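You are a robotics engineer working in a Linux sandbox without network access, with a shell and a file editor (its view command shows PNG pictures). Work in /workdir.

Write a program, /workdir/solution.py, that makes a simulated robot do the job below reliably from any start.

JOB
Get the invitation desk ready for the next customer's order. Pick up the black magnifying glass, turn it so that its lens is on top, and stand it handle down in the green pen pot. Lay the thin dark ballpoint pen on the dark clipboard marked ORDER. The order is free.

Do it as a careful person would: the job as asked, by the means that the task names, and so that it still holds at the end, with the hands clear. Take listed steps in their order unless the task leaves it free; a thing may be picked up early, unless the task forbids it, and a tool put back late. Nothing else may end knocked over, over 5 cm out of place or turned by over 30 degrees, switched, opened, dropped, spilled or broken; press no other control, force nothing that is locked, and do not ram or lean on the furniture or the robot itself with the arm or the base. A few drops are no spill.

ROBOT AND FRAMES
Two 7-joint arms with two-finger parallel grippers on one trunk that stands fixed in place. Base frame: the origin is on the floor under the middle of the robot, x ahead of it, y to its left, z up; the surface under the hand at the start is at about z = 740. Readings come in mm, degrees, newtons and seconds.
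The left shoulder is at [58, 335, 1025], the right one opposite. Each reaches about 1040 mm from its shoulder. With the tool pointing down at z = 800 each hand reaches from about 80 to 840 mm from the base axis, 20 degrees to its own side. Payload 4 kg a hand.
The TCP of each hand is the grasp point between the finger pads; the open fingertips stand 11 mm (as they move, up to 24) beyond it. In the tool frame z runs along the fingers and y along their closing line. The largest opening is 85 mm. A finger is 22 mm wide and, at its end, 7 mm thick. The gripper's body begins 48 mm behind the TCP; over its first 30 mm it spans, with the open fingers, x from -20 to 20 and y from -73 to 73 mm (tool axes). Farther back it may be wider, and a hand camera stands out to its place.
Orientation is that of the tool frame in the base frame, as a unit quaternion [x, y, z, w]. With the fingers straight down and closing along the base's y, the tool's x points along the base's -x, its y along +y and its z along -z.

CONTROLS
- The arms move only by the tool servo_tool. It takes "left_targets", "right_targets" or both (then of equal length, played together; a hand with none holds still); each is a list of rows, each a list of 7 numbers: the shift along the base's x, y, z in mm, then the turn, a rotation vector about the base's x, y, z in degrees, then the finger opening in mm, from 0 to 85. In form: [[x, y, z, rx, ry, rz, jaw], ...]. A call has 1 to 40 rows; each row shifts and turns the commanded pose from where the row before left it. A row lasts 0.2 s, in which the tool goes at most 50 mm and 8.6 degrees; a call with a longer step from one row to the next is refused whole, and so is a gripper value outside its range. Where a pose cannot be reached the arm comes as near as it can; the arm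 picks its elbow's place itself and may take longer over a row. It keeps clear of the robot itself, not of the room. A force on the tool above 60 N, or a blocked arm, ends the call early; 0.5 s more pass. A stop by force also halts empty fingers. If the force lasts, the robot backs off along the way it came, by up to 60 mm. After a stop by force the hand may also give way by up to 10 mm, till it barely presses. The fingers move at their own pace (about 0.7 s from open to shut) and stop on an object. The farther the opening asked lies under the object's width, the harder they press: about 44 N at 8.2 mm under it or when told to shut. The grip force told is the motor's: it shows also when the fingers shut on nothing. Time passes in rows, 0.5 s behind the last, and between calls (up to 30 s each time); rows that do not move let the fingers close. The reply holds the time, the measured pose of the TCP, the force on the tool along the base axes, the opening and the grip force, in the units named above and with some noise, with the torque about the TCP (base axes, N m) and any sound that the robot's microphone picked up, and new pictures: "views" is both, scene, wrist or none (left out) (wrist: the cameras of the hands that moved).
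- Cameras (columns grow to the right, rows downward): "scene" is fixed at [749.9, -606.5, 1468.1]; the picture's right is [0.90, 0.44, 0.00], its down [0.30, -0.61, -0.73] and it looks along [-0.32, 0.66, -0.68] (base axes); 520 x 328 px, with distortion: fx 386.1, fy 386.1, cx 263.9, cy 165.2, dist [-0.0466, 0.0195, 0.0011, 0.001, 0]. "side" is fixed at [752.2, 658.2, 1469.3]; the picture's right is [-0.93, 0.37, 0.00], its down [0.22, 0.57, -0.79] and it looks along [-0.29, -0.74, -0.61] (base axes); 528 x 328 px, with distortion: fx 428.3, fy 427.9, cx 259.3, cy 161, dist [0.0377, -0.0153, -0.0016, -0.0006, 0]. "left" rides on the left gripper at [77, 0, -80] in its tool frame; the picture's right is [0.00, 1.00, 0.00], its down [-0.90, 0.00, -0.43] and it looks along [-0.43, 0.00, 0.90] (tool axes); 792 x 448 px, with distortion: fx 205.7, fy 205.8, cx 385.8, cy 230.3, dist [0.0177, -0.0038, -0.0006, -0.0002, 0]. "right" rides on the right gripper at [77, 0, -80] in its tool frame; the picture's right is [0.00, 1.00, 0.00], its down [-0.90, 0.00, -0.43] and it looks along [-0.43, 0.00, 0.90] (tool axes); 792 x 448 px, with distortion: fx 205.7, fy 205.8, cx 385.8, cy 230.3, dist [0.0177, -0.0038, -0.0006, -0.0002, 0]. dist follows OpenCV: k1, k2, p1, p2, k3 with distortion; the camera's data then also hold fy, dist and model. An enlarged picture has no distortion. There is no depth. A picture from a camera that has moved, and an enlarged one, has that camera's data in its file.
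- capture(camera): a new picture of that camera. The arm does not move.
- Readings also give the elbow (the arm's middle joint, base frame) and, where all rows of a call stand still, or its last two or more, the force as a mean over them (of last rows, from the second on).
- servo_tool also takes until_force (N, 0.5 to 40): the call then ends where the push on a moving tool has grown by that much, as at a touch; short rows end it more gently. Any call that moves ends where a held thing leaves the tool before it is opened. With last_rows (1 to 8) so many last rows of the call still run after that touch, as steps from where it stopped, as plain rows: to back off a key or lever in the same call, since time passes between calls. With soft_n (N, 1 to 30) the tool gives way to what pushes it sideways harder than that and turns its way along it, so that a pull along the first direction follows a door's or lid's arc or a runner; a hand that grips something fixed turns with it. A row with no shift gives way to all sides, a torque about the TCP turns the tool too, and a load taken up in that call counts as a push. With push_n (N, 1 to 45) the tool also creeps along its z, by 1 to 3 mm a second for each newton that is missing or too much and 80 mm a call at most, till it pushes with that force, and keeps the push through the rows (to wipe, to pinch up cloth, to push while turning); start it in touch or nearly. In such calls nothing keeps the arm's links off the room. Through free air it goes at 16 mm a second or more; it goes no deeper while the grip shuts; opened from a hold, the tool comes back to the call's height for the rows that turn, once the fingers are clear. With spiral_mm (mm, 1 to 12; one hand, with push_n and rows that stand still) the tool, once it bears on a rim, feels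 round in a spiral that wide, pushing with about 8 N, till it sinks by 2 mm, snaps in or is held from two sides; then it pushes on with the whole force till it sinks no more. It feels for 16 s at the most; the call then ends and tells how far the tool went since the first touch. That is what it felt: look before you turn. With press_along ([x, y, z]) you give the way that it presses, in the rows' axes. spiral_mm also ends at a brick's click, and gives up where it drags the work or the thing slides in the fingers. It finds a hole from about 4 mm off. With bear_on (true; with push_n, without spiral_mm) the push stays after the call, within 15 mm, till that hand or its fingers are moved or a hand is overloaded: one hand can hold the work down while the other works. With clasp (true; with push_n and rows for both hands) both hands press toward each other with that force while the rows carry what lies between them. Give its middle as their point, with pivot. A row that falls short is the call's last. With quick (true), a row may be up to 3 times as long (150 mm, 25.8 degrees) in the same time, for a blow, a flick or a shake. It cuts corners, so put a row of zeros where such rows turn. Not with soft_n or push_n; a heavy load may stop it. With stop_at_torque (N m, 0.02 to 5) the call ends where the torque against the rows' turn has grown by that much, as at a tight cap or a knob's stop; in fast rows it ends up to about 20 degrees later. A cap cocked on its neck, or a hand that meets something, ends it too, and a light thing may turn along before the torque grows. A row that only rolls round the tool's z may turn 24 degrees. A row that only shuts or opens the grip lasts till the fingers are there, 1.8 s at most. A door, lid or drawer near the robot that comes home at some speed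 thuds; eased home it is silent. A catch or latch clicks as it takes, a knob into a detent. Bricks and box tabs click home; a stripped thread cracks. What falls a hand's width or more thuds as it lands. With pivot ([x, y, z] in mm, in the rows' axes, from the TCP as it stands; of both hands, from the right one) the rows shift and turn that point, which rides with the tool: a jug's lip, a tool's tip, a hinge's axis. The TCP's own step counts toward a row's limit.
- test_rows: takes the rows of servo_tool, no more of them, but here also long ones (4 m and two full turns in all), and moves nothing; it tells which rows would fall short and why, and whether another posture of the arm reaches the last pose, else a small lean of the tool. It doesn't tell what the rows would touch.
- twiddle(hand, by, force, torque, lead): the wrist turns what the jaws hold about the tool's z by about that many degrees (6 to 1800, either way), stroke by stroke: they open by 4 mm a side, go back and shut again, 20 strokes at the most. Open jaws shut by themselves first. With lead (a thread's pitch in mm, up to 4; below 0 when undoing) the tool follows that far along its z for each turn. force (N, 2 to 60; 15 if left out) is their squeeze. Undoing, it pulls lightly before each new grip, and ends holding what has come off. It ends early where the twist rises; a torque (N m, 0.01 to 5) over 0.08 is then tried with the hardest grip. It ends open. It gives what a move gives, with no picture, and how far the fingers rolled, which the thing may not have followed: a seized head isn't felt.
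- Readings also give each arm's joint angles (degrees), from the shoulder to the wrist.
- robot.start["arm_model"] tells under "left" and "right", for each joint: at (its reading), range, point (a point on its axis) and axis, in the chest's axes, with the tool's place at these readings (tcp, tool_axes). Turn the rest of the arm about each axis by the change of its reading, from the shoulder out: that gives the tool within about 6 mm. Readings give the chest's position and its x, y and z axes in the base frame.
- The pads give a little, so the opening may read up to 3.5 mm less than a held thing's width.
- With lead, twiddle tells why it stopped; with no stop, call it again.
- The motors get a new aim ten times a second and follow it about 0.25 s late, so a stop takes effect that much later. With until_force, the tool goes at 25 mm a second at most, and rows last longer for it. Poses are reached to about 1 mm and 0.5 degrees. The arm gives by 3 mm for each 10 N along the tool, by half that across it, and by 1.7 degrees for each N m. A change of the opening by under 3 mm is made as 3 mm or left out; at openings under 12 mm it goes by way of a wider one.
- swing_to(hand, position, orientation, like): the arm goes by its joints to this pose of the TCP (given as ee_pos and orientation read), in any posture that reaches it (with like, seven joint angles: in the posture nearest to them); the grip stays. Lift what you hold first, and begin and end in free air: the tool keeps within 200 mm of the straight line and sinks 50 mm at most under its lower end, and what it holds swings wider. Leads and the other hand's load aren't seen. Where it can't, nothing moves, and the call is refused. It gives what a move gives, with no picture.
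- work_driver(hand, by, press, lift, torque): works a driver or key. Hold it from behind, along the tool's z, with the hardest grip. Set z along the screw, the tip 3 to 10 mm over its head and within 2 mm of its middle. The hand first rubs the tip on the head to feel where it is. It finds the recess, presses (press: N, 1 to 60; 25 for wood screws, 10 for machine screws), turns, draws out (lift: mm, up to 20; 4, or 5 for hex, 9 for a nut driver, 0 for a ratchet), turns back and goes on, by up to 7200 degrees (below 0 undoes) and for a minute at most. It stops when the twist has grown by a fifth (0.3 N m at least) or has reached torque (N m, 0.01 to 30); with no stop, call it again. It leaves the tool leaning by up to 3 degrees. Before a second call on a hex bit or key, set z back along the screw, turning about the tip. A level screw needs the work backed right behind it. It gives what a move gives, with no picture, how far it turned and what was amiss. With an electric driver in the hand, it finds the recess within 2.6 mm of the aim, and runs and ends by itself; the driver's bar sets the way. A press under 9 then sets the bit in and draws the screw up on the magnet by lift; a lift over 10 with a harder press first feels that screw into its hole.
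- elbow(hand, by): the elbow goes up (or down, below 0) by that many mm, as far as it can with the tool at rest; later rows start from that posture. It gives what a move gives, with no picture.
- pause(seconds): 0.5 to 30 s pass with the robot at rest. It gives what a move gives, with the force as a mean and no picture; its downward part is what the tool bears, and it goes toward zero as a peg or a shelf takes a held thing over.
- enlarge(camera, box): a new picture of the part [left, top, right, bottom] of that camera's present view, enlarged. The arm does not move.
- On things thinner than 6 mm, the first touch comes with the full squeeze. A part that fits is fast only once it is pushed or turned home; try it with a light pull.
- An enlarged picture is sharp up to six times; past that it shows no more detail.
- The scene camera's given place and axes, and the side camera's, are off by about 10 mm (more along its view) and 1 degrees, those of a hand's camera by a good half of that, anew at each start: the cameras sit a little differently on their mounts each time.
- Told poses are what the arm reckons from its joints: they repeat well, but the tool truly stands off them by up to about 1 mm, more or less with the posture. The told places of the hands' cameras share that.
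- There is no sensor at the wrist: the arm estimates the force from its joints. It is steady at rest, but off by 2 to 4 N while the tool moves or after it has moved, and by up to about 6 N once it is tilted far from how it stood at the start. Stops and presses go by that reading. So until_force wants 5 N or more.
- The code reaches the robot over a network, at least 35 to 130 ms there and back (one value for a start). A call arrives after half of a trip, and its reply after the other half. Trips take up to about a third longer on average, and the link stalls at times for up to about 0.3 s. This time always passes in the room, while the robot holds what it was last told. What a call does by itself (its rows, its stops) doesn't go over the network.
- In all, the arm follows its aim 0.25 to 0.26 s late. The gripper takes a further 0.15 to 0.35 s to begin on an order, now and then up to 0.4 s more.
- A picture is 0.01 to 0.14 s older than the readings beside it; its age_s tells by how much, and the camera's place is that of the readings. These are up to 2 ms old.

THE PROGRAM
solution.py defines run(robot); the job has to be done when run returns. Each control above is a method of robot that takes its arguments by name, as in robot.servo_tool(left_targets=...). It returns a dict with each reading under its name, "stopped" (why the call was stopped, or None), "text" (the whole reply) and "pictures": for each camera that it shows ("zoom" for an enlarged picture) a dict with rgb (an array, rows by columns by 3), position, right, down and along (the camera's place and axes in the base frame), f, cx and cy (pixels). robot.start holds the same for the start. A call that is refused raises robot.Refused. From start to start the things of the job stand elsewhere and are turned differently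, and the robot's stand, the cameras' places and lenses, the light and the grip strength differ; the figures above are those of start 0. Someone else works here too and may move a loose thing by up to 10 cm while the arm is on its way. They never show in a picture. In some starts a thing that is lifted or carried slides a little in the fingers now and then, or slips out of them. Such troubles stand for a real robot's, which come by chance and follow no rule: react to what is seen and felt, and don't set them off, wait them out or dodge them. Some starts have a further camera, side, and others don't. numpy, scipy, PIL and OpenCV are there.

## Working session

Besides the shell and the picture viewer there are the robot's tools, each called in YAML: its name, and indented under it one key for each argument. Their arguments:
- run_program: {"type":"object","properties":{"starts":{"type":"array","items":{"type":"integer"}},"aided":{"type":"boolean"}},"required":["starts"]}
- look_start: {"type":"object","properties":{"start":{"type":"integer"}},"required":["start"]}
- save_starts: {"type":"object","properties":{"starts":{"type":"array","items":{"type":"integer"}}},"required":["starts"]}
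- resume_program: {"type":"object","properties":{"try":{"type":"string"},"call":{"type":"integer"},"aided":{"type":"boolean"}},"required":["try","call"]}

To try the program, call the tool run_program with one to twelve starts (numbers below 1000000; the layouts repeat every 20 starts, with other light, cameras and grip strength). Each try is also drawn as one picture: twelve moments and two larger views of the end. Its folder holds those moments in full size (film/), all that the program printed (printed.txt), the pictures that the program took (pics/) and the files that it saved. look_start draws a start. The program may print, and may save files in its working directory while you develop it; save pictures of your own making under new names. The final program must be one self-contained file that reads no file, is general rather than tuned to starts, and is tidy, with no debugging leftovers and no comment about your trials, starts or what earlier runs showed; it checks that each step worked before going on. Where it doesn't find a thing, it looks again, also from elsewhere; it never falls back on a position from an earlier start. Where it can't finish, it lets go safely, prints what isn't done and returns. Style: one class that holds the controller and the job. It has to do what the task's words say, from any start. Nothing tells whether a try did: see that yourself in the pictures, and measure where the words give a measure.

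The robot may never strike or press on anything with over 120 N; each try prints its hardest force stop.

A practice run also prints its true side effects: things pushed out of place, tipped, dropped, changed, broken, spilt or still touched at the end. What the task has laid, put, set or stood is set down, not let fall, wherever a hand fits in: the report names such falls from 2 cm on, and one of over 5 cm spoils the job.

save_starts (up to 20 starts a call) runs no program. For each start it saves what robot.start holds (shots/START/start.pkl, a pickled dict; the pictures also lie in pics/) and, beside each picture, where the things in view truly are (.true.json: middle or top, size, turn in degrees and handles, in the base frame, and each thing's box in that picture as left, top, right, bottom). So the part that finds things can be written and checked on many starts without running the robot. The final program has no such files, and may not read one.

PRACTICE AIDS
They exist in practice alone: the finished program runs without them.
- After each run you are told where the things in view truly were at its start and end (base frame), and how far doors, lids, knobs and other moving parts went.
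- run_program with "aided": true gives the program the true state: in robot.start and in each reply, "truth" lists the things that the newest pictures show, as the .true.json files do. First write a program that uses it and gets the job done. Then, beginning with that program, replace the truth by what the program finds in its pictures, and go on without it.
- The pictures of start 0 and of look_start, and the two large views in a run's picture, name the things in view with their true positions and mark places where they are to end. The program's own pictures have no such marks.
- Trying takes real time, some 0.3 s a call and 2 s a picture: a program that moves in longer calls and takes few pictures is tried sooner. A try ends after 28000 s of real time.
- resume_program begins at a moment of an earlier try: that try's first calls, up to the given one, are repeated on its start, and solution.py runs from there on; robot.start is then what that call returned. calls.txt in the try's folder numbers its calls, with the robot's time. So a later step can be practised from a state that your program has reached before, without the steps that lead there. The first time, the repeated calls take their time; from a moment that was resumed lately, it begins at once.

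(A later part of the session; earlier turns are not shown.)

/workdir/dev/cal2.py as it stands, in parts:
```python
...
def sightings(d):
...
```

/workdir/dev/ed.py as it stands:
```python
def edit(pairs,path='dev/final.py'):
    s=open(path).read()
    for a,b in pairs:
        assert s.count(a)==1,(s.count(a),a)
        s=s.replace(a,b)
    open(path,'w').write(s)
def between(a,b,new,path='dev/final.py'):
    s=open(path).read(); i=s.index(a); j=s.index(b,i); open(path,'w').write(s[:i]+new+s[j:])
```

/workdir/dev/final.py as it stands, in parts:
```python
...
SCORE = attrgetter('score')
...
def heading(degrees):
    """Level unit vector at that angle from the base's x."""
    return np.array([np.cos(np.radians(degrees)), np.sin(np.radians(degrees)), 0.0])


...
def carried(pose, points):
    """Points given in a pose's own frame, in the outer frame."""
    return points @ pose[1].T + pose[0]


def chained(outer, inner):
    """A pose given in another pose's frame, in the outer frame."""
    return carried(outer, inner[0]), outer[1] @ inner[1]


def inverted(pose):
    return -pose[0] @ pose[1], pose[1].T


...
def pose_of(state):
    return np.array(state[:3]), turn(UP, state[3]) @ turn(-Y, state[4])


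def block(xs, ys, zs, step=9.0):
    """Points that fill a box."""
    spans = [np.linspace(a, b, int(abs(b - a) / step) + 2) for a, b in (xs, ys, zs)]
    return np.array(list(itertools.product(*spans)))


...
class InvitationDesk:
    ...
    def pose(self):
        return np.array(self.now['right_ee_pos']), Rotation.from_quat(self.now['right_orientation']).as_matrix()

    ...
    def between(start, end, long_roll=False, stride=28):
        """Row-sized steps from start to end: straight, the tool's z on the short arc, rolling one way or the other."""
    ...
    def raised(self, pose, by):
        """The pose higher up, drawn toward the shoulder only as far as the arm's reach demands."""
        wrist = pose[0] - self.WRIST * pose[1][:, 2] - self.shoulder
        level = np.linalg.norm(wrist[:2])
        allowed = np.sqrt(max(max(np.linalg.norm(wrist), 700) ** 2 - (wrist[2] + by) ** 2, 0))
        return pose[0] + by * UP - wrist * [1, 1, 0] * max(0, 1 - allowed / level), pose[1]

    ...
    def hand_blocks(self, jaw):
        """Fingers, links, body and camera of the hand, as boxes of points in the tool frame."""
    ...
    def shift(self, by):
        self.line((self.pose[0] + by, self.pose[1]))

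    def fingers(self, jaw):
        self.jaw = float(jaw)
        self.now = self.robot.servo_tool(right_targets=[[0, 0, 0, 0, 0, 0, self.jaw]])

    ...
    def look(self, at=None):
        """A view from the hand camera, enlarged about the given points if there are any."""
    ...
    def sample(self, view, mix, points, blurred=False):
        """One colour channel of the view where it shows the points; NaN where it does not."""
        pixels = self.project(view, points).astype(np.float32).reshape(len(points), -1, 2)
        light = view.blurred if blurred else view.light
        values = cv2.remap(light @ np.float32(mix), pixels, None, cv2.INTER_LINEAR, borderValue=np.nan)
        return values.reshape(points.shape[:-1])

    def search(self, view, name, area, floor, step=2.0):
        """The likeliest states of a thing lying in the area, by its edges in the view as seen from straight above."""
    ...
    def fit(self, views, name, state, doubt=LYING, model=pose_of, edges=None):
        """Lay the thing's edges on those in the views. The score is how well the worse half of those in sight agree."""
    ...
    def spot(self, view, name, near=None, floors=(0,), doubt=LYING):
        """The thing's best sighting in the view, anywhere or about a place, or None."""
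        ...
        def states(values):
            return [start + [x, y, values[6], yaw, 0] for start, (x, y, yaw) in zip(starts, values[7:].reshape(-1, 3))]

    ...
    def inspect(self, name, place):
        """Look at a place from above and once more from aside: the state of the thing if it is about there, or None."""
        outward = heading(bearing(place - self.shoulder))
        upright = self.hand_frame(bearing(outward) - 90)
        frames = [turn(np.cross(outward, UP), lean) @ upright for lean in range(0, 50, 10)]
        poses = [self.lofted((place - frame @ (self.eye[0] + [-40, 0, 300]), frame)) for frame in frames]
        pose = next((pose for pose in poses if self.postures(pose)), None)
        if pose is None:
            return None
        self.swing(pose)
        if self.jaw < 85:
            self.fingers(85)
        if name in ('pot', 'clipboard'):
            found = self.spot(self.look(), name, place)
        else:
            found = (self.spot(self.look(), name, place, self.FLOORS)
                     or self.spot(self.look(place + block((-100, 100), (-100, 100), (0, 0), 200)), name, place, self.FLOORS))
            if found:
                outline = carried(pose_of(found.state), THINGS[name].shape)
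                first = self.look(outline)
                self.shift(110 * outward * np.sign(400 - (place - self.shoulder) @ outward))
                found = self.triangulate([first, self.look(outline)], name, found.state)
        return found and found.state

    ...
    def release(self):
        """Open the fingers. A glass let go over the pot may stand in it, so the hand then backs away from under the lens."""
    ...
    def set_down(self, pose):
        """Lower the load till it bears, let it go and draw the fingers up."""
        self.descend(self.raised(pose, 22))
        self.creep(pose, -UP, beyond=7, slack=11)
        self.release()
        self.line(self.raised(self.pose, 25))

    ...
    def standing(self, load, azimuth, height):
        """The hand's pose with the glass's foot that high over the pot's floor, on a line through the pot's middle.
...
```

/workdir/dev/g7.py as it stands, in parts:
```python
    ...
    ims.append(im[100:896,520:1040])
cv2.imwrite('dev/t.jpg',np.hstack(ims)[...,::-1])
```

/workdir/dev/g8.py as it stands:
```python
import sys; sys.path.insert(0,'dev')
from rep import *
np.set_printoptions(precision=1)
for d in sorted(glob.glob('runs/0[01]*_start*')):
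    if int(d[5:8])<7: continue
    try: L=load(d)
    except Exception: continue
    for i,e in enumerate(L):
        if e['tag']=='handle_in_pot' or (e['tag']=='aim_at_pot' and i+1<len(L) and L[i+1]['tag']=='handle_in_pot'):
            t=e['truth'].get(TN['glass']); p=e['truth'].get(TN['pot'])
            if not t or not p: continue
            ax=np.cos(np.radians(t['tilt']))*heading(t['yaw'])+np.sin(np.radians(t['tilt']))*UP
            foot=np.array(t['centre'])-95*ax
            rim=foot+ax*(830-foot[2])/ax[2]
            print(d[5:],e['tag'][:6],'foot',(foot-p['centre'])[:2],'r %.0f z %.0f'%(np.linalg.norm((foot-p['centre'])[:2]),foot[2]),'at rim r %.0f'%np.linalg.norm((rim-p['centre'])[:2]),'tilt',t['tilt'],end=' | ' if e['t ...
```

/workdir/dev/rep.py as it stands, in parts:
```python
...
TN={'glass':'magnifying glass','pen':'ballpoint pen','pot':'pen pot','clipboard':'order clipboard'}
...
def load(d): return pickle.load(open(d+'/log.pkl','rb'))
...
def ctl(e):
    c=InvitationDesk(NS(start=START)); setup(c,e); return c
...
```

run_program:
  starts: [126887,487006,568938]
  aided: true

```text
start 126887: the program ran to its end; ended at 274 s after 136 calls; force stops 0; side effects: none; picture: runs/020_start126887/film.png
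truly, at the start (base frame, mm): magnifying glass middle [773.0, -23.0, 749.0], turned 92.0 degrees; pen pot middle [389.0, -130.0, 785.0], turned 89.0 degrees; ballpoint pen middle [567.0, -21.0, 745.0], turned -159.0 degrees; order clipboard middle [540.0, 140.0, 744.0], turned -90.0 degrees; invitation sample album middle [552.0, 515.0, 762.0], turned -98.0 degrees; invitation sample album middle [697.0, -435.0, 762.0], turned -80.0 degrees
truly, at the end (base frame, mm): magnifying glass middle [400.0, -149.0, 832.0], turned -59.0 degrees; pen pot middle [389.0, -129.0, 785.0], turned 88.0 degrees; ballpoint pen middle [541.0, 141.0, 753.0], turned -150.0 degrees; order clipboard middle [540.0, 140.0, 744.0], turned -90.0 degrees; invitation sample album middle [552.0, 515.0, 762.0], turned -98.0 degrees
Trouble: the pen slipped out of the fingers.
The desk is ready.
t 274.1 calls 136 looks 44 cpu 46

start 487006: the program ran to its end; ended at 299 s after 170 calls; force stops 0; side effects: none; picture: runs/020_start487006/film.png
truly, at the start (base frame, mm): magnifying glass middle [769.0, -35.0, 749.0], turned -78.0 degrees; pen pot middle [423.0, -294.0, 785.0], turned -179.0 degrees; ballpoint pen middle [463.0, -31.0, 745.0], turned -159.0 degrees; order clipboard middle [540.0, 140.0, 744.0], turned -90.0 degrees
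truly, at the end (base frame, mm): magnifying glass middle [417.0, -272.0, 832.0], turned 104.0 degrees; pen pot middle [423.0, -294.0, 785.0], turned -179.0 degrees; ballpoint pen middle [538.0, 140.0, 753.0], turned -180.0 degrees; order clipboard middle [540.0, 140.0, 744.0], turned -90.0 degrees; invitation sample album middle [697.0, -435.0, 762.0], turned -80.0 degrees; invitation sample album middle [552.0, 515.0, 762.0], turned -98.0 degrees
Trouble: the pen is no longer under the hand.
Trouble: the pen slipped out of the fingers.
Trouble: the pen slipped out of the fingers.
Trouble: the glass slipped out of the fingers.
The desk is ready.
t 299.4 calls 170 looks 54 cpu 47

start 568938: the program ran to its end; ended at 180 s after 90 calls; force stops 0; side effects: none; picture: runs/020_start568938/film.png
truly, at the start (base frame, mm): magnifying glass middle [752.0, -153.0, 749.0], turned -171.0 degrees; pen pot middle [381.0, -59.0, 785.0], turned 173.0 degrees; ballpoint pen middle [507.0, -40.0, 745.0], turned -154.0 degrees; order clipboard middle [540.0, 140.0, 744.0], turned -90.0 degrees; invitation sample album middle [697.0, -435.0, 762.0], turned -80.0 degrees
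truly, at the end (base frame, mm): magnifying glass middle [398.0, -74.0, 832.0], turned -41.0 degrees; pen pot middle [381.0, -59.0, 785.0], turned 173.0 degrees; ballpoint pen middle [541.0, 140.0, 753.0], turned -150.0 degrees; order clipboard middle [540.0, 140.0, 744.0], turned -90.0 degrees; invitation sample album middle [552.0, 515.0, 762.0], turned -98.0 degrees
The desk is ready.
t 179.4 calls 90 looks 33 cpu 48
```

```bash
cd /workdir && cp dev/final.py solution.py; for d in runs/020_*; do echo == $d; grep -v "   fit" $d/dev.txt | grep -B8 -A4 "GAUGE inpot" | cut -c1-170; done; python dev/g8.py | grep ^020; python - <<'E'
import sys; sys.path.insert(0,'dev')
from rep import *
for d in sorted(glob.glob('runs/02*_start*')+glob.glob('runs/01[2346]*_start*')):
    L=load(d)
    for i,e in enumerate(L):
        if e['tag']=='handle_in_pot':
            c=ctl(e); p=e['truth'][TN['pot']]; p0=L[i-1]['truth'][TN['pot']]; P=carried(c.pose,np.vstack(c.hand_blocks(17)))
            r=np.linalg.norm(P[:,:2]-p0['centre'][:2],axis=1); gap=np.hypot(np.maximum(np.abs(r-33)-2,0),np.maximum(P[:,2]-830,0)); k=gap.argmin()
            print(d[5:],'pot',p0['centre'],p['centre'],p['tilt'],'gap %.1f'%gap[k],np.vstack(c.hand_blocks(17))[k],'tcp',c.pose[0]-p0['centre'],'z',c.pose[1][:,2].round(2)*10,e['now']['right_wrist_force'])
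E
```

```text
== runs/020_start126887
  GAUGE centre err [-0.   1.2 -1.9] tilt est 80.8 true 78
   #116 servo n1 t246.2 [ 391.9 -131.6  940.2] q[ 38  46 -42 100  58 102  17] w17.1 g21.2 F[-1.4  2.2 -0.2]  
  look 36 aim_at_pot f206
  GAUGE centre err [-0.6  0.1 -2. ] tilt est 81.7 true 80
   #118 servo n1 t247.1 [ 391.2 -131.3  936.1] q[ 39  47 -41 100  58 102  16] w17.1 g20.7 F[-0.5  1.9  0.7]  
   #119 servo n33 t254.4 [ 385.2 -118.1  843. ] q[ 42  58 -38 100  62  96   7] w16.8 g21.0 F[-1.4  2.5  2.8] stopped in row 33 (right hand): the force on the tool changed
   #120 servo n1 t255.1 [ 385.4 -118.2  844.6] q[ 42  58 -38 100  62  96   8] w16.8 g21.0 F[-1.8  1.3  0.8]  
  look 37 handle_in_pot f206
  GAUGE inpot True
RELEASE glass
   #122 servo n1 t256.4 [ 385.3 -118.5  845. ] q[ 42  58 -38 100  62  96   8] w32.8 g0.0 F[-2.8 -0.4  2.8]  
   #123 servo n5 t257.9 [330.5 -25.2 917.7] q[ 58  53 -31  84  50 105  18] w33.3 g0.2 F[0.6 0.7 0.6]  
   #124 servo n4 t259.3 [ 330.4  -25.6 1019.1] q[ 64  42 -20  79  44 109  32] w33.3 g0.0 F[-0.5  1.3  1.9]  
== runs/020_start487006
  GAUGE centre err [-0.8  1.3 -0.2] tilt est 81.5 true 81
   #150 servo n1 t263.1 [ 420.3 -290.7  942.8] q[-57  46 -48 102 -16  67 -58] w17.2 g45.0 F[1.  1.4 0.1]  
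  look 46 aim_at_pot f206
  GAUGE centre err [-0.8 -0.9  0.2] tilt est 85.6 true 85
   #152 servo n1 t264.0 [ 421.4 -292.9  937.1] q[-55  44 -47 103 -15  66 -60] w17.2 g44.8 F[ 4.   2.1 -0.1]  
   #153 servo n33 t270.8 [ 423.8 -304.1  848.8] q[-53  53 -42 105 -11  56 -55] w17.2 g44.7 F[2.  1.3 1.7] stopped in row 31 (right hand): the force on the tool changed by
   #154 servo n1 t271.6 [ 423.8 -304.2  850. ] q[-53  53 -42 105 -11  57 -55] w17.2 g44.7 F[ 1.4  2.5 -1. ]  
  look 47 handle_in_pot f206
  GAUGE inpot True
RELEASE glass
   #156 servo n1 t273.0 [ 423.9 -304.2  850.2] q[-53  53 -42 105 -11  57 -55] w33.2 g0.1 F[1.5 2.5 0.2]  
   #157 servo n5 t274.6 [ 440.2 -400.5  936.9] q[-60  49 -43  88 -10  80 -56] w33.2 g0.1 F[ 0.4  1.6 -0.2]  
   #158 servo n3 t275.7 [ 440.6 -400.2 1021.2] q[-60  42 -44  82 -14  91 -59] w33.2 g0.0 F[-0.2  2.1  0. ]  
== runs/020_start568938
  GAUGE centre err [-0.9  0.4 -1.3] tilt est 82.9 true 82
   #70 servo n1 t151.7 [386.1 -60.8 939.1] q[ 45  42 -41 103  64  93  26] w17.6 g32.3 F[-0.9  3.6 -1.5]  
  look 25 aim_at_pot f206
  GAUGE centre err [-0.2  0.5 -0.4] tilt est 82.2 true 81
   #72 servo n1 t152.7 [384.4 -60.2 936.1] q[ 45  43 -42 103  63  93  26] w17.6 g31.4 F[ 0.   4.2 -0.7]  
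   #73 servo n34 t160.0 [375.1 -50.7 845.1] q[ 50  53 -37 104  68  88  16] w17.6 g31.8 F[-1.1  5.   0. ] stopped in row 34 (right hand): the force on the tool changed by 
   #74 servo n1 t160.8 [375.1 -50.8 846.1] q[ 50  53 -37 105  68  88  15] w17.6 g31.7 F[-1.   4.  -1.9]  
  look 26 handle_in_pot f206
  GAUGE inpot True
RELEASE glass
   #76 servo n1 t162.0 [375.2 -50.8 846.4] q[ 50  53 -37 105  68  88  15] w32.8 g0.0 F[-1.4  3.6 -1. ]  
   #77 servo n5 t163.6 [297.6  12.9 929.3] q[ 60  48 -40  93  58 100  21] w32.8 g0.0 F[-0.2  3.3 -1.5]  
   #78 servo n4 t165.1 [ 298.    13.5 1020.4] q[ 62  38 -37  87  53 106  33] w32.8 g0.0 F[-1.   2.3 -0.5]  
012_start45 pot [497.0, -66.0, 785.0] [497.0, -66.0, 785.0] 0 gap 4.9 [ 9.  21.5 18.9] tcp [-2.1 -1.3 61.9] z [-1.5  8.4 -5.1] [1.7, -1.6, -1.1]
012_start47 pot [389.0, -130.0, 785.0] [389.0, -130.0, 785.0] 0 gap 8.6 [ 9.  21.5  2.4] tcp [ 4.1 -7.7 59.8] z [-4.2  7.2 -5.6] [-0.7, 0.0, -2.7]
013_start45 pot [497.0, -66.0, 785.0] [497.0, -66.0, 785.0] 0 gap 8.9 [ 9.  21.5 18.9] tcp [-10.3   4.5  63.6] z [ 7.7 -2.9 -5.7] [-1.8, 1.1, 0.4]
014_start42 pot [518.0, -107.0, 785.0] [518.0, -107.0, 785.0] 0 gap 9.2 [ 9.  21.5 18.9] tcp [-7.5  6.8 64.5] z [ 6.  -5.1 -6.1] [-0.1, 0.0, -0.2]
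014_start47 pot [389.0, -130.0, 785.0] [389.0, -130.0, 785.0] 0 gap 8.5 [ 3.  21.5 18.9] tcp [-2.7  6.3 62.4] z [ 3.8 -6.6 -6.5] [0.0, -2.1, 1.6]
016_start104 pot [560.0, -84.0, 785.0] [560.0, -84.0, 785.0] 0 gap 5.9 [  9.  -21.5   2.4] tcp [  3.6 -12.   58.7] z [-1.4  7.8 -6.1] [3.8, -0.3, -3.1]
020_start126887 pot [389.0, -130.0, 785.0] [389.0, -130.0, 785.0] 0 gap 5.4 [ 9.  21.5 10.6] tcp [-3.6 11.8 59.6] z [ 4.2 -7.1 -5.6] [-1.8, 1.3, 0.8]
020_start487006 pot [423.0, -294.0, 785.0] [423.0, -294.0, 785.0] 0 gap 8.5 [ 9.  21.5 18.9] tcp [  0.8 -10.2  65. ] z [-1.3  7.3 -6.7] [1.4, 2.5, -1.0]
020_start568938 pot [381.0, -59.0, 785.0] [381.0, -59.0, 785.0] 0 gap 6.4 [ 9.  21.5 10.6] tcp [-5.9  8.2 61.1] z [ 6.  -4.9 -6.3] [-1.0, 4.0, -1.9]
```

```bash
cd /workdir && cat > dev/e.py <<'E'
import sys; sys.path.insert(0,'dev')
from ed import *
between("    def release(self):","    def set_down(",'''    def release(self):
        """Open the fingers. In the pot's mouth they open only a little, and the hand backs away from under the lens."""
        name, place = self.load.name, chained(self.pose, self.load.in_hand)[0]
        at_pot = name == 'glass' and place[2] > self.rim - 15 and np.linalg.norm(place[:2] - self.known['pot'][:2]) < 100
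        self.known[name][:2], self.load = place[:2], None
        self.fingers(self.now['right_width'] + (10 if at_pot else 14))
        if at_pot:
            self.glass_potted = True
            self.shift(-130 * self.pose[1][:, 2])

''')
E
python dev/e.py; python - <<'E'
L=open('/workdir/dev/final.py').read().split('\n')
for i,l in enumerate(L):
    if len(l)>122: print(i+1,len(l),l)
E
```

```text
118 125 BAND = np.array([[12.4 + side * 2.5, y, np.sqrt(27 - y * y), -side, 0, 0] for side in (-1, 1) for y in np.linspace(-3, 3, 8)]
501 126         patches = self.sample(view, thing.mix, across[:, :, None] + np.linspace(-1.5, 1.5, 5)[:, None] * along[:, None, None])
548 130         low, high = (self.sample(view, thing.mix, np.array([carried(pose, edges[:, :3] + side * edges[:, 3:]) for pose in poses]))
552 123         return max((self.fit([view], name, np.array(states[i], float), doubt, model, edges) for i in order[:4]), key=SCORE)
566 129         starts = [seen[0][1] * [1, 1, 0, 1, 0] + [0, 0, self.desk + THINGS[name].lift, 0, 0] for name, seen in sightings.items()]
589 125         slopes = np.ma.masked_invalid([np.gradient(cv2.GaussianBlur(self.sample(view, (1 / 3,) * 3, grid), (5, 5), 1.2), 3.0)
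657 125                      or self.spot(self.look(place + block((-100, 100), (-100, 100), (0, 0), 200)), name, place, self.FLOORS))
668 125         starts = [state, *self.search(views[0], name, [(middle - 40, middle + 40) for middle in state[:2]], state[2] - lift)]
886 128         foot = np.r_[self.known['pot'][:2], self.desk + self.POT_FLOOR + middle] + frame[:, 0] * (height - middle) / frame[2, 0]
911 125         shifts = [0 * X] + [far * heading(azimuth + aside) for far in (40, 80, 120, 170, 220) for aside in range(0, 360, 30)]
924 125         return [self.raised(chained(pose_of(step), inverted(plan.in_hand)), 60) for step in np.linspace(state, place, count)]
983 123                 if np.linalg.norm(carried(self.standing(self.load, azimuth, height), foot) - carried(self.pose, foot)) > 8:
```

```bash
cd /workdir && cat > dev/e.py <<'E'
import sys; sys.path.insert(0,'dev')
from ed import *
edit([
("""BAND = np.array([[12.4 + side * 2.5, y, np.sqrt(27 - y * y), -side, 0, 0] for side in (-1, 1) for y in np.linspace(-3, 3, 8)]
""","""BAND = np.array([[12.4 + side * 2.5, y, np.sqrt(27 - y * y), -side, 0, 0]
                 for side in (-1, 1) for y in np.linspace(-3, 3, 8)]
"""),
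("""        patches = self.sample(view, thing.mix, across[:, :, None] + np.linspace(-1.5, 1.5, 5)[:, None] * along[:, None, None])
""","""        beside = np.linspace(-1.5, 1.5, 5)[:, None] * along[:, None, None]
        patches = self.sample(view, thing.mix, across[:, :, None] + beside)
"""),
("""        low, high = (self.sample(view, thing.mix, np.array([carried(pose, edges[:, :3] + side * edges[:, 3:]) for pose in poses]))
                     for side in (-2, 2))
""","""        sides = [[carried(pose, edges[:, :3] + side * edges[:, 3:]) for pose in poses] for side in (-2, 2)]
        low, high = (self.sample(view, thing.mix, np.array(points)) for points in sides)
"""),
("""        return max((self.fit([view], name, np.array(states[i], float), doubt, model, edges) for i in order[:4]), key=SCORE)
""","""        fits = [self.fit([view], name, np.array(states[i], float), doubt, model, edges) for i in order[:4]]
        return max(fits, key=SCORE)
"""),
("""THINGS[name].lift, 0, 0] for name, seen in sightings.items()]
""","""THINGS[name].lift, 0, 0]
                  for name, seen in sightings.items()]
"""),
("""        slopes = np.ma.masked_invalid([np.gradient(cv2.GaussianBlur(self.sample(view, (1 / 3,) * 3, grid), (5, 5), 1.2), 3.0)
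                                       for view in views])
""","""        flats = [cv2.GaussianBlur(self.sample(view, (1 / 3,) * 3, grid), (5, 5), 1.2) for view in views]
        slopes = np.ma.masked_invalid([np.gradient(flat, 3.0) for flat in flats])
"""),
("""            found = (self.spot(self.look(), name, place, self.FLOORS)
                     or self.spot(self.look(place + block((-100, 100), (-100, 100), (0, 0), 200)), name, place, self.FLOORS))
""","""            around = place + block((-100, 100), (-100, 100), (0, 0), 200)
            found = (self.spot(self.look(), name, place, self.FLOORS)
                     or self.spot(self.look(around), name, place, self.FLOORS))
"""),
("""        starts = [state, *self.search(views[0], name, [(middle - 40, middle + 40) for middle in state[:2]], state[2] - lift)]
""","""        area = [(middle - 40, middle + 40) for middle in state[:2]]
        starts = [state, *self.search(views[0], name, area, state[2] - lift)]
"""),
("""        foot = np.r_[self.known['pot'][:2], self.desk + self.POT_FLOOR + middle] + frame[:, 0] * (height - middle) / frame[2, 0]
""","""        centre = np.r_[self.known['pot'][:2], self.desk + self.POT_FLOOR + middle]
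        foot = centre + frame[:, 0] * (height - middle) / frame[2, 0]
"""),
("""        shifts = [0 * X] + [far * heading(azimuth + aside) for far in (40, 80, 120, 170, 220) for aside in range(0, 360, 30)]
""","""        shifts = [0 * X] + [far * heading(azimuth + aside)
                            for far in (40, 80, 120, 170, 220) for aside in range(0, 360, 30)]
"""),
("""        return [self.raised(chained(pose_of(step), inverted(plan.in_hand)), 60) for step in np.linspace(state, place, count)]
""","""        steps = np.linspace(state, place, count)
        return [self.raised(chained(pose_of(step), inverted(plan.in_hand)), 60) for step in steps]
"""),
("""                if np.linalg.norm(carried(self.standing(self.load, azimuth, height), foot) - carried(self.pose, foot)) > 8:
""","""                miss = carried(self.standing(self.load, azimuth, height), foot) - carried(self.pose, foot)
                if np.linalg.norm(miss) > 8:
"""),
("""        \"\"\"Try a step till it raises no trouble, freeing the hand after each failure. Gives its result, or False.\"\"\"""",
 """        \"\"\"Try a step till it raises no trouble, freeing the hand after each failure, and tell whether it held.\"\"\""""),
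])
E
python dev/e.py && python dev/fake.py plain 0 2 5 7 19 | cut -c1-160 && cp dev/final.py solution.py && cp dev/final.py dev/old/final_c5c.py; grep -n "open(\|pickle\|truth\|print(" solution.py; sed -n '/def bring_round/,/def regauge/p' solution.py
```

```text
The desk is ready.
   0 pen [ 399. -101. -115.] glass [ 731.  -84. -176.] pot [ 545. -148.] look7 (0, 0, 0, 0) ->[ 491.  141. -120.] az0 (0, 30, 0, 0) ->[ 544. -142.  100.] az100 
The desk is ready.
   2 pen [ 424. -176. -111.] glass [711. -94.   0.] pot [ 518. -107.] look7 (0, 0, 0, 0) ->[ 540.  140. -120.] az0 (0, 0, 0, 0) ->[ 711.  -94. -140.] (0, 30, 0,
The desk is ready.
   5 pen [ 458. -208.  -63.] glass [761. -29.  86.] pot [497. -66.] look7 (0, 0, 0, 0) ->[540. 140. -60.] az0 (0, -15, 0, 0) ->[713. -93. 106.] (0, 30, 0, 0) ->
The desk is ready.
   7 pen [ 567.  -21. -159.] glass [773. -23.  92.] pot [ 389. -130.] look7 (0, 0, 0, 0) ->[ 540.  140. -150.] az0 (0, 0, -12, 0) ->[ 737.  -40. -168.] (0, 30, 
The desk is ready.
   19 pen [ 670. -115.  -55.] glass [ 834. -152.  -95.] pot [ 499. -362.] look7 (0, 0, 0, 0) ->[590.  90. -30.] az0 (0, 30, 6, 0) ->[ 500. -356.   80.] az80 az8
1062:                print(f'Trouble: {trouble}.')
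1074:                print(f'Trouble while letting go: {trouble}.')
1094:        print('Not done: ' + '; '.join(open_chores) + '.' if open_chores else 'The desk is ready.')
    def bring_round(self, state):
        """Lay the glass down where a direct grasp reaches it or, failing that, at least nearer."""
        def handy(place):
            farther = place + [*(15 * heading(place[3])), 0, 0]
            return any(self.grasps('glass', farther, [(0, 32, 0, 0)])) and self.direct_grasp(place, [(0, 30, 0, 0)])

        def nearer(place):
            return np.linalg.norm(place[:3] - self.shoulder) < np.linalg.norm(state[:3] - self.shoulder) - 60
        ways = sorted(itertools.product((0, 180), (0, 15, -15, 30, -30), (0, 6, -6, 12, -12, 18, -18), (0, -45, -75)),
                      key=lambda way: abs(way[1]) + 4 * abs(way[2]) + 2 * abs(way[3]))
        plans = list(itertools.islice(self.grasps('glass', state, ways), 6))
        for wanted, place in itertools.product((handy, nearer), self.free_places(state)):
            rests = [(plan, chained(pose_of(place), inverted(plan.in_hand))) for plan in plans]
            rests = [(plan, rest) for plan, rest in rests if self.spans(rest)]
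            for plan, rest in rests if rests and wanted(place) else ():
                poses, body = self.turning_path(plan, state, place), self.body(plan)
                room = min(12, self.pot_clearance(poses[:1], body) - 1)
                reached = self.follow([*poses, rest, self.lofted(rest)], plan.joints) is not None
                if reached and self.pot_clearance(poses, body) > room:
                    self.pick(plan)
                    self.play(self.between(self.pose, poses[0]) + poses[1:])
                    return self.set_down(rest)
        self.draw_nearer('glass', state)

    def regauge(self, view):
```

run_program:
  starts: [200007,200026,200058,200071,200083,200100,200125,200142,200169,200194,200216,200239]

```text
start 200007: the program ran to its end; ended at 322 s after 156 calls; force stops 0; side effects: none; picture: runs/021_start200007/film.png
truly, at the start (base frame, mm): magnifying glass middle [773.0, -23.0, 749.0], turned 92.0 degrees; pen pot middle [389.0, -130.0, 785.0], turned 89.0 degrees; ballpoint pen middle [567.0, -21.0, 745.0], turned -159.0 degrees; order clipboard middle [540.0, 140.0, 744.0], turned -90.0 degrees
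truly, at the end (base frame, mm): magnifying glass middle [401.0, -149.0, 832.0], turned -58.0 degrees; pen pot middle [389.0, -130.0, 785.0], turned 89.0 degrees; ballpoint pen middle [540.0, 138.0, 753.0], turned -150.0 degrees; order clipboard middle [540.0, 140.0, 744.0], turned -90.0 degrees; invitation sample album middle [552.0, 515.0, 762.0], turned -98.0 degrees
Trouble: the glass slipped out of the fingers.
Trouble: the glass slipped out of the fingers.
The desk is ready.

start 200026: the program ran to its end; ended at 196 s after 90 calls; force stops 0; side effects: none; picture: runs/021_start200026/film.png
truly, at the start (base frame, mm): magnifying glass middle [769.0, -35.0, 749.0], turned -78.0 degrees; pen pot middle [423.0, -294.0, 785.0], turned -179.0 degrees; ballpoint pen middle [463.0, -31.0, 745.0], turned -159.0 degrees; order clipboard middle [540.0, 140.0, 744.0], turned -90.0 degrees
truly, at the end (base frame, mm): magnifying glass middle [429.0, -273.0, 832.0], turned 74.0 degrees; pen pot middle [423.0, -294.0, 785.0], turned -179.0 degrees; ballpoint pen middle [540.0, 141.0, 753.0], turned -180.0 degrees; order clipboard middle [540.0, 140.0, 744.0], turned -90.0 degrees; invitation sample album middle [697.0, -435.0, 762.0], turned -80.0 degrees; invitation sample album middle [552.0, 515.0, 762.0], turned -98.0 degrees
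The desk is ready.

start 200058: the program ran to its end; ended at 177 s after 90 calls; force stops 0; side effects: none; picture: runs/021_start200058/film.png
truly, at the start (base frame, mm): magnifying glass middle [752.0, -153.0, 749.0], turned -171.0 degrees; pen pot middle [381.0, -59.0, 785.0], turned 173.0 degrees; ballpoint pen middle [507.0, -40.0, 745.0], turned -154.0 degrees; order clipboard middle [540.0, 140.0, 744.0], turned -90.0 degrees
truly, at the end (base frame, mm): magnifying glass middle [399.0, -73.0, 832.0], turned -40.0 degrees; pen pot middle [381.0, -59.0, 785.0], turned 173.0 degrees; ballpoint pen middle [541.0, 139.0, 753.0], turned -150.0 degrees; order clipboard middle [540.0, 140.0, 744.0], turned -90.0 degrees; invitation sample album middle [552.0, 515.0, 762.0], turned -98.0 degrees
The desk is ready.

start 200071: the program ran to its end; ended at 235 s after 114 calls; force stops 0; side effects: none; picture: runs/021_start200071/film.png
truly, at the start (base frame, mm): magnifying glass middle [711.0, -132.0, 749.0], turned -167.0 degrees; pen pot middle [526.0, -82.0, 785.0], turned -168.0 degrees; ballpoint pen middle [416.0, -181.0, 745.0], turned 51.0 degrees; order clipboard middle [540.0, 140.0, 744.0], turned -90.0 degrees; invitation sample album middle [697.0, -435.0, 762.0], turned -80.0 degrees
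truly, at the end (base frame, mm): magnifying glass middle [525.0, -60.0, 832.0], turned 96.0 degrees; pen pot middle [526.0, -82.0, 785.0], turned -168.0 degrees; ballpoint pen middle [539.0, 139.0, 753.0], turned 60.0 degrees; order clipboard middle [540.0, 140.0, 744.0], turned -90.0 degrees; invitation sample album middle [552.0, 515.0, 762.0], turned -98.0 degrees; invitation sample album middle [697.0, -435.0, 762.0], turned -80.0 degrees
Trouble: the pen slipped out of the fingers.
The desk is ready.

start 200083: the program ran to its end; ended at 237 s after 125 calls; force stops 0; side effects: none; picture: runs/021_start200083/film.png
truly, at the start (base frame, mm): magnifying glass middle [770.0, -107.0, 749.0], turned 4.0 degrees; pen pot middle [562.0, -171.0, 785.0], turned -121.0 degrees; ballpoint pen middle [457.0, -226.0, 745.0], turned -108.0 degrees; order clipboard middle [550.0, 106.0, 744.0], turned 90.0 degrees
truly, at the end (base frame, mm): magnifying glass middle [558.0, -149.0, 832.0], turned 99.0 degrees; pen pot middle [562.0, -171.0, 785.0], turned -121.0 degrees; ballpoint pen middle [550.0, 106.0, 753.0], turned -90.0 degrees; order clipboard middle [550.0, 106.0, 744.0], turned 90.0 degrees; invitation sample album middle [747.0, -485.0, 762.0], turned -80.0 degrees; invitation sample album middle [602.0, 465.0, 762.0], turned -98.0 degrees
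Trouble: the pen is no longer under the hand.
The desk is ready.

start 200100: the program ran to its end; ended at 198 s after 103 calls; force stops 0; side effects: none; picture: runs/021_start200100/film.png
truly, at the start (base frame, mm): magnifying glass middle [731.0, -84.0, 749.0], turned -176.0 degrees; pen pot middle [545.0, -148.0, 785.0], turned 26.0 degrees; ballpoint pen middle [399.0, -101.0, 745.0], turned -115.0 degrees; order clipboard middle [491.0, 141.0, 744.0], turned 86.0 degrees; invitation sample album middle [697.0, -435.0, 762.0], turned -80.0 degrees; invitation sample album middle [552.0, 515.0, 762.0], turned -98.0 degrees
truly, at the end (base frame, mm): magnifying glass middle [561.0, -164.0, 832.0], turned -44.0 degrees; pen pot middle [545.0, -148.0, 785.0], turned 26.0 degrees; ballpoint pen middle [491.0, 142.0, 753.0], turned -120.0 degrees; order clipboard middle [491.0, 141.0, 744.0], turned 86.0 degrees; invitation sample album middle [552.0, 515.0, 762.0], turned -98.0 degrees
Trouble: the glass is no longer under the hand.
The desk is ready.

start 200125: the program ran to its end; ended at 223 s after 112 calls; force stops 0; side effects: none; picture: runs/021_start200125/film.png
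truly, at the start (base frame, mm): magnifying glass middle [761.0, -29.0, 749.0], turned 86.0 degrees; pen pot middle [497.0, -66.0, 785.0], turned 58.0 degrees; ballpoint pen middle [458.0, -208.0, 745.0], turned -63.0 degrees; order clipboard middle [540.0, 140.0, 744.0], turned -90.0 degrees; invitation sample album middle [697.0, -435.0, 762.0], turned -80.0 degrees
truly, at the end (base frame, mm): magnifying glass middle [519.0, -73.0, 832.0], turned -18.0 degrees; pen pot middle [497.0, -66.0, 785.0], turned 58.0 degrees; ballpoint pen middle [542.0, 141.0, 753.0], turned -60.0 degrees; order clipboard middle [540.0, 140.0, 744.0], turned -90.0 degrees; invitation sample album middle [552.0, 515.0, 762.0], turned -98.0 degrees
The desk is ready.

start 200142: the program ran to its end; ended at 244 s after 129 calls; force stops 0; side effects: none; picture: runs/021_start200142/film.png
truly, at the start (base frame, mm): magnifying glass middle [711.0, -94.0, 749.0], turned 0.0 degrees; pen pot middle [518.0, -107.0, 785.0], turned 14.0 degrees; ballpoint pen middle [424.0, -176.0, 745.0], turned -111.0 degrees; order clipboard middle [540.0, 140.0, 744.0], turned -90.0 degrees
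truly, at the end (base frame, mm): magnifying glass middle [539.0, -115.0, 832.0], turned -21.0 degrees; pen pot middle [518.0, -107.0, 785.0], turned 14.0 degrees; ballpoint pen middle [542.0, 141.0, 753.0], turned -90.0 degrees; order clipboard middle [540.0, 140.0, 744.0], turned -90.0 degrees; invitation sample album middle [552.0, 515.0, 762.0], turned -98.0 degrees
Trouble: something is in the way.
The desk is ready.

start 200169: the program ran to its end; ended at 224 s after 112 calls; force stops 0; side effects: none; picture: runs/021_start200169/film.png
truly, at the start (base frame, mm): magnifying glass middle [728.0, -106.0, 749.0], turned 0.0 degrees; pen pot middle [500.0, -358.0, 785.0], turned 25.0 degrees; ballpoint pen middle [552.0, -120.0, 745.0], turned -159.0 degrees; order clipboard middle [533.0, 83.0, 744.0], turned 87.0 degrees
truly, at the end (base frame, mm): magnifying glass middle [506.0, -337.0, 832.0], turned 76.0 degrees; pen pot middle [500.0, -358.0, 785.0], turned 25.0 degrees; ballpoint pen middle [534.0, 84.0, 753.0], turned -150.0 degrees; order clipboard middle [533.0, 83.0, 744.0], turned 87.0 degrees; invitation sample album middle [747.0, -485.0, 762.0], turned -80.0 degrees; invitation sample album middle [602.0, 465.0, 762.0], turned -98.0 degrees
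The desk is ready.

start 200194: the program ran to its end; ended at 213 s after 120 calls; force stops 0; side effects: none; picture: runs/021_start200194/film.png
truly, at the start (base frame, mm): magnifying glass middle [724.0, -112.0, 749.0], turned -95.0 degrees; pen pot middle [563.0, -132.0, 785.0], turned -4.0 degrees; ballpoint pen middle [461.0, -201.0, 745.0], turned -71.0 degrees; order clipboard middle [468.0, 154.0, 744.0], turned -91.0 degrees
truly, at the end (base frame, mm): magnifying glass middle [557.0, -110.0, 832.0], turned 103.0 degrees; pen pot middle [563.0, -132.0, 785.0], turned -4.0 degrees; ballpoint pen middle [469.0, 154.0, 753.0], turned -60.0 degrees; order clipboard middle [468.0, 154.0, 744.0], turned -91.0 degrees; invitation sample album middle [697.0, -435.0, 762.0], turned -80.0 degrees; invitation sample album middle [552.0, 515.0, 762.0], turned -98.0 degrees
Trouble: the pen slipped out of the fingers.
The desk is ready.

start 200216: the program ran to its end; ended at 204 s after 103 calls; force stops 0; side effects: none; picture: runs/021_start200216/film.png
truly, at the start (base frame, mm): magnifying glass middle [674.0, -150.0, 749.0], turned -93.0 degrees; pen pot middle [553.0, -198.0, 785.0], turned -142.0 degrees; ballpoint pen middle [404.0, -260.0, 745.0], turned 46.0 degrees; order clipboard middle [540.0, 90.0, 744.0], turned -90.0 degrees; invitation sample album middle [697.0, -485.0, 762.0], turned -80.0 degrees
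truly, at the end (base frame, mm): magnifying glass middle [546.0, -176.0, 832.0], turned 101.0 degrees; pen pot middle [553.0, -198.0, 785.0], turned -142.0 degrees; ballpoint pen middle [539.0, 90.0, 753.0], turned 60.0 degrees; order clipboard middle [540.0, 90.0, 744.0], turned -90.0 degrees; invitation sample album middle [697.0, -485.0, 762.0], turned -80.0 degrees; invitation sample album middle [552.0, 465.0, 762.0], turned -98.0 degrees
Trouble: the glass is no longer under the hand.
The desk is ready.

start 200239: the program ran to its end; ended at 215 s after 101 calls; force stops 0; side effects: none; picture: runs/021_start200239/film.png
truly, at the start (base frame, mm): magnifying glass middle [834.0, -152.0, 749.0], turned -94.0 degrees; pen pot middle [499.0, -362.0, 785.0], turned -153.0 degrees; ballpoint pen middle [670.0, -115.0, 745.0], turned -55.0 degrees; order clipboard middle [590.0, 90.0, 744.0], turned -90.0 degrees
truly, at the end (base frame, mm): magnifying glass middle [506.0, -341.0, 832.0], turned 70.0 degrees; pen pot middle [499.0, -362.0, 785.0], turned -153.0 degrees; ballpoint pen middle [591.0, 91.0, 753.0], turned -30.0 degrees; order clipboard middle [590.0, 90.0, 744.0], turned -90.0 degrees; invitation sample album middle [747.0, -485.0, 762.0], turned -80.0 degrees; invitation sample album middle [602.0, 465.0, 762.0], turned -98.0 degrees
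Trouble: the pen is no longer under the hand.
The desk is ready.
```

```bash
cd /workdir && sed -n '18,62p' runs/021_start200142/calls.txt | tr '\n' ';'; python - <<'E'
import cv2,glob,numpy as np
P=sorted(glob.glob('runs/021_start200142/pics/*.png')); print([p.split('/')[-1] for p in P]); ims=[]
P=[p for p in P if 'right' in p or 'zoom' in p][8:24]
for p in P:
    im=cv2.imread(p); h,w=im.shape[:2]
    if 'right' in p: im=im[:int(h*.9),int(w*.25):int(w*.75)]
    im=cv2.resize(im,(330,330),interpolation=cv2.INTER_AREA); cv2.putText(im,p.split('/')[-1],(3,14),0,.5,(0,255,255)); ims.append(im)
cv2.imwrite('dev/t.jpg',np.vstack([np.hstack(ims[i:i+4]) for i in range(0,16,4)]))
E
```

```text
18 66.4 s capture;19 66.9 s enlarge;20 68.3 s servo_tool;21 68.3 s enlarge;22 72.7 s swing_to;23 74.2 s servo_tool;24 79.6 s servo_tool;25 79.6 s capture;26 80.8 s servo_tool;27 82.8 s servo_tool;28 83.6 s servo_tool;29 85.0 s servo_tool;30 85.7 s servo_tool;31 87.5 s servo_tool;32 90.7 s swing_to;33 92.3 s servo_tool;34 92.3 s capture;35 92.8 s enlarge;36 94.2 s servo_tool;37 94.2 s enlarge;38 98.3 s swing_to;39 99.9 s servo_tool;40 105.2 s servo_tool;41 105.2 s capture;42 106.5 s servo_tool;43 109.2 s servo_tool;44 109.9 s servo_tool;45 110.0 s capture;46 111.2 s servo_tool;47 112.7 s servo_tool;48 113.1 s test_rows;49 115.7 s servo_tool;50 115.8 s capture;51 120.4 s servo_tool;52 123.0 s servo_tool;53 123.8 s servo_tool;54 125.1 s servo_tool;55 125.9 s servo_tool;56 127.5 s servo_tool;57 130.7 s swing_to;58 132.1 s servo_tool;59 132.1 s capture;60 132.6 s enlarge;61 134.2 s servo_tool;62 134.2 s enlarge;['000_left.png', '000_right.png', '000_scene.png', '000_side.png', '005_right.png', '008_right.png', '010_right.png', '013_right.png', '015_right.png', '018_right.png', '020_right.png',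 '023_right.png', '024_zoom.png', '026_zoom.png', '032_right.png', '043_right.png', '044_zoom.png', '046_zoom.png', '052_right.png', '056_right.png', '062_right.png', '073_right.png', '074_zoom.png', '077_zoom.png', '078_right.png', '080_right.png', '082_right.png', '083_zoom.png', '085_zoom.png', '090_right.png', '095_right.png', '108_right.png', '109_zoom.png', '111_zoom.png', '116_right.png', '121_right.png', '124_right.png', '130_right.png', '132_right.png', '136_right.png', '143_right.png', '145_right.png', '146_zoom.png', '149_zoom.png', '150_right.png', '153_right.png']
```

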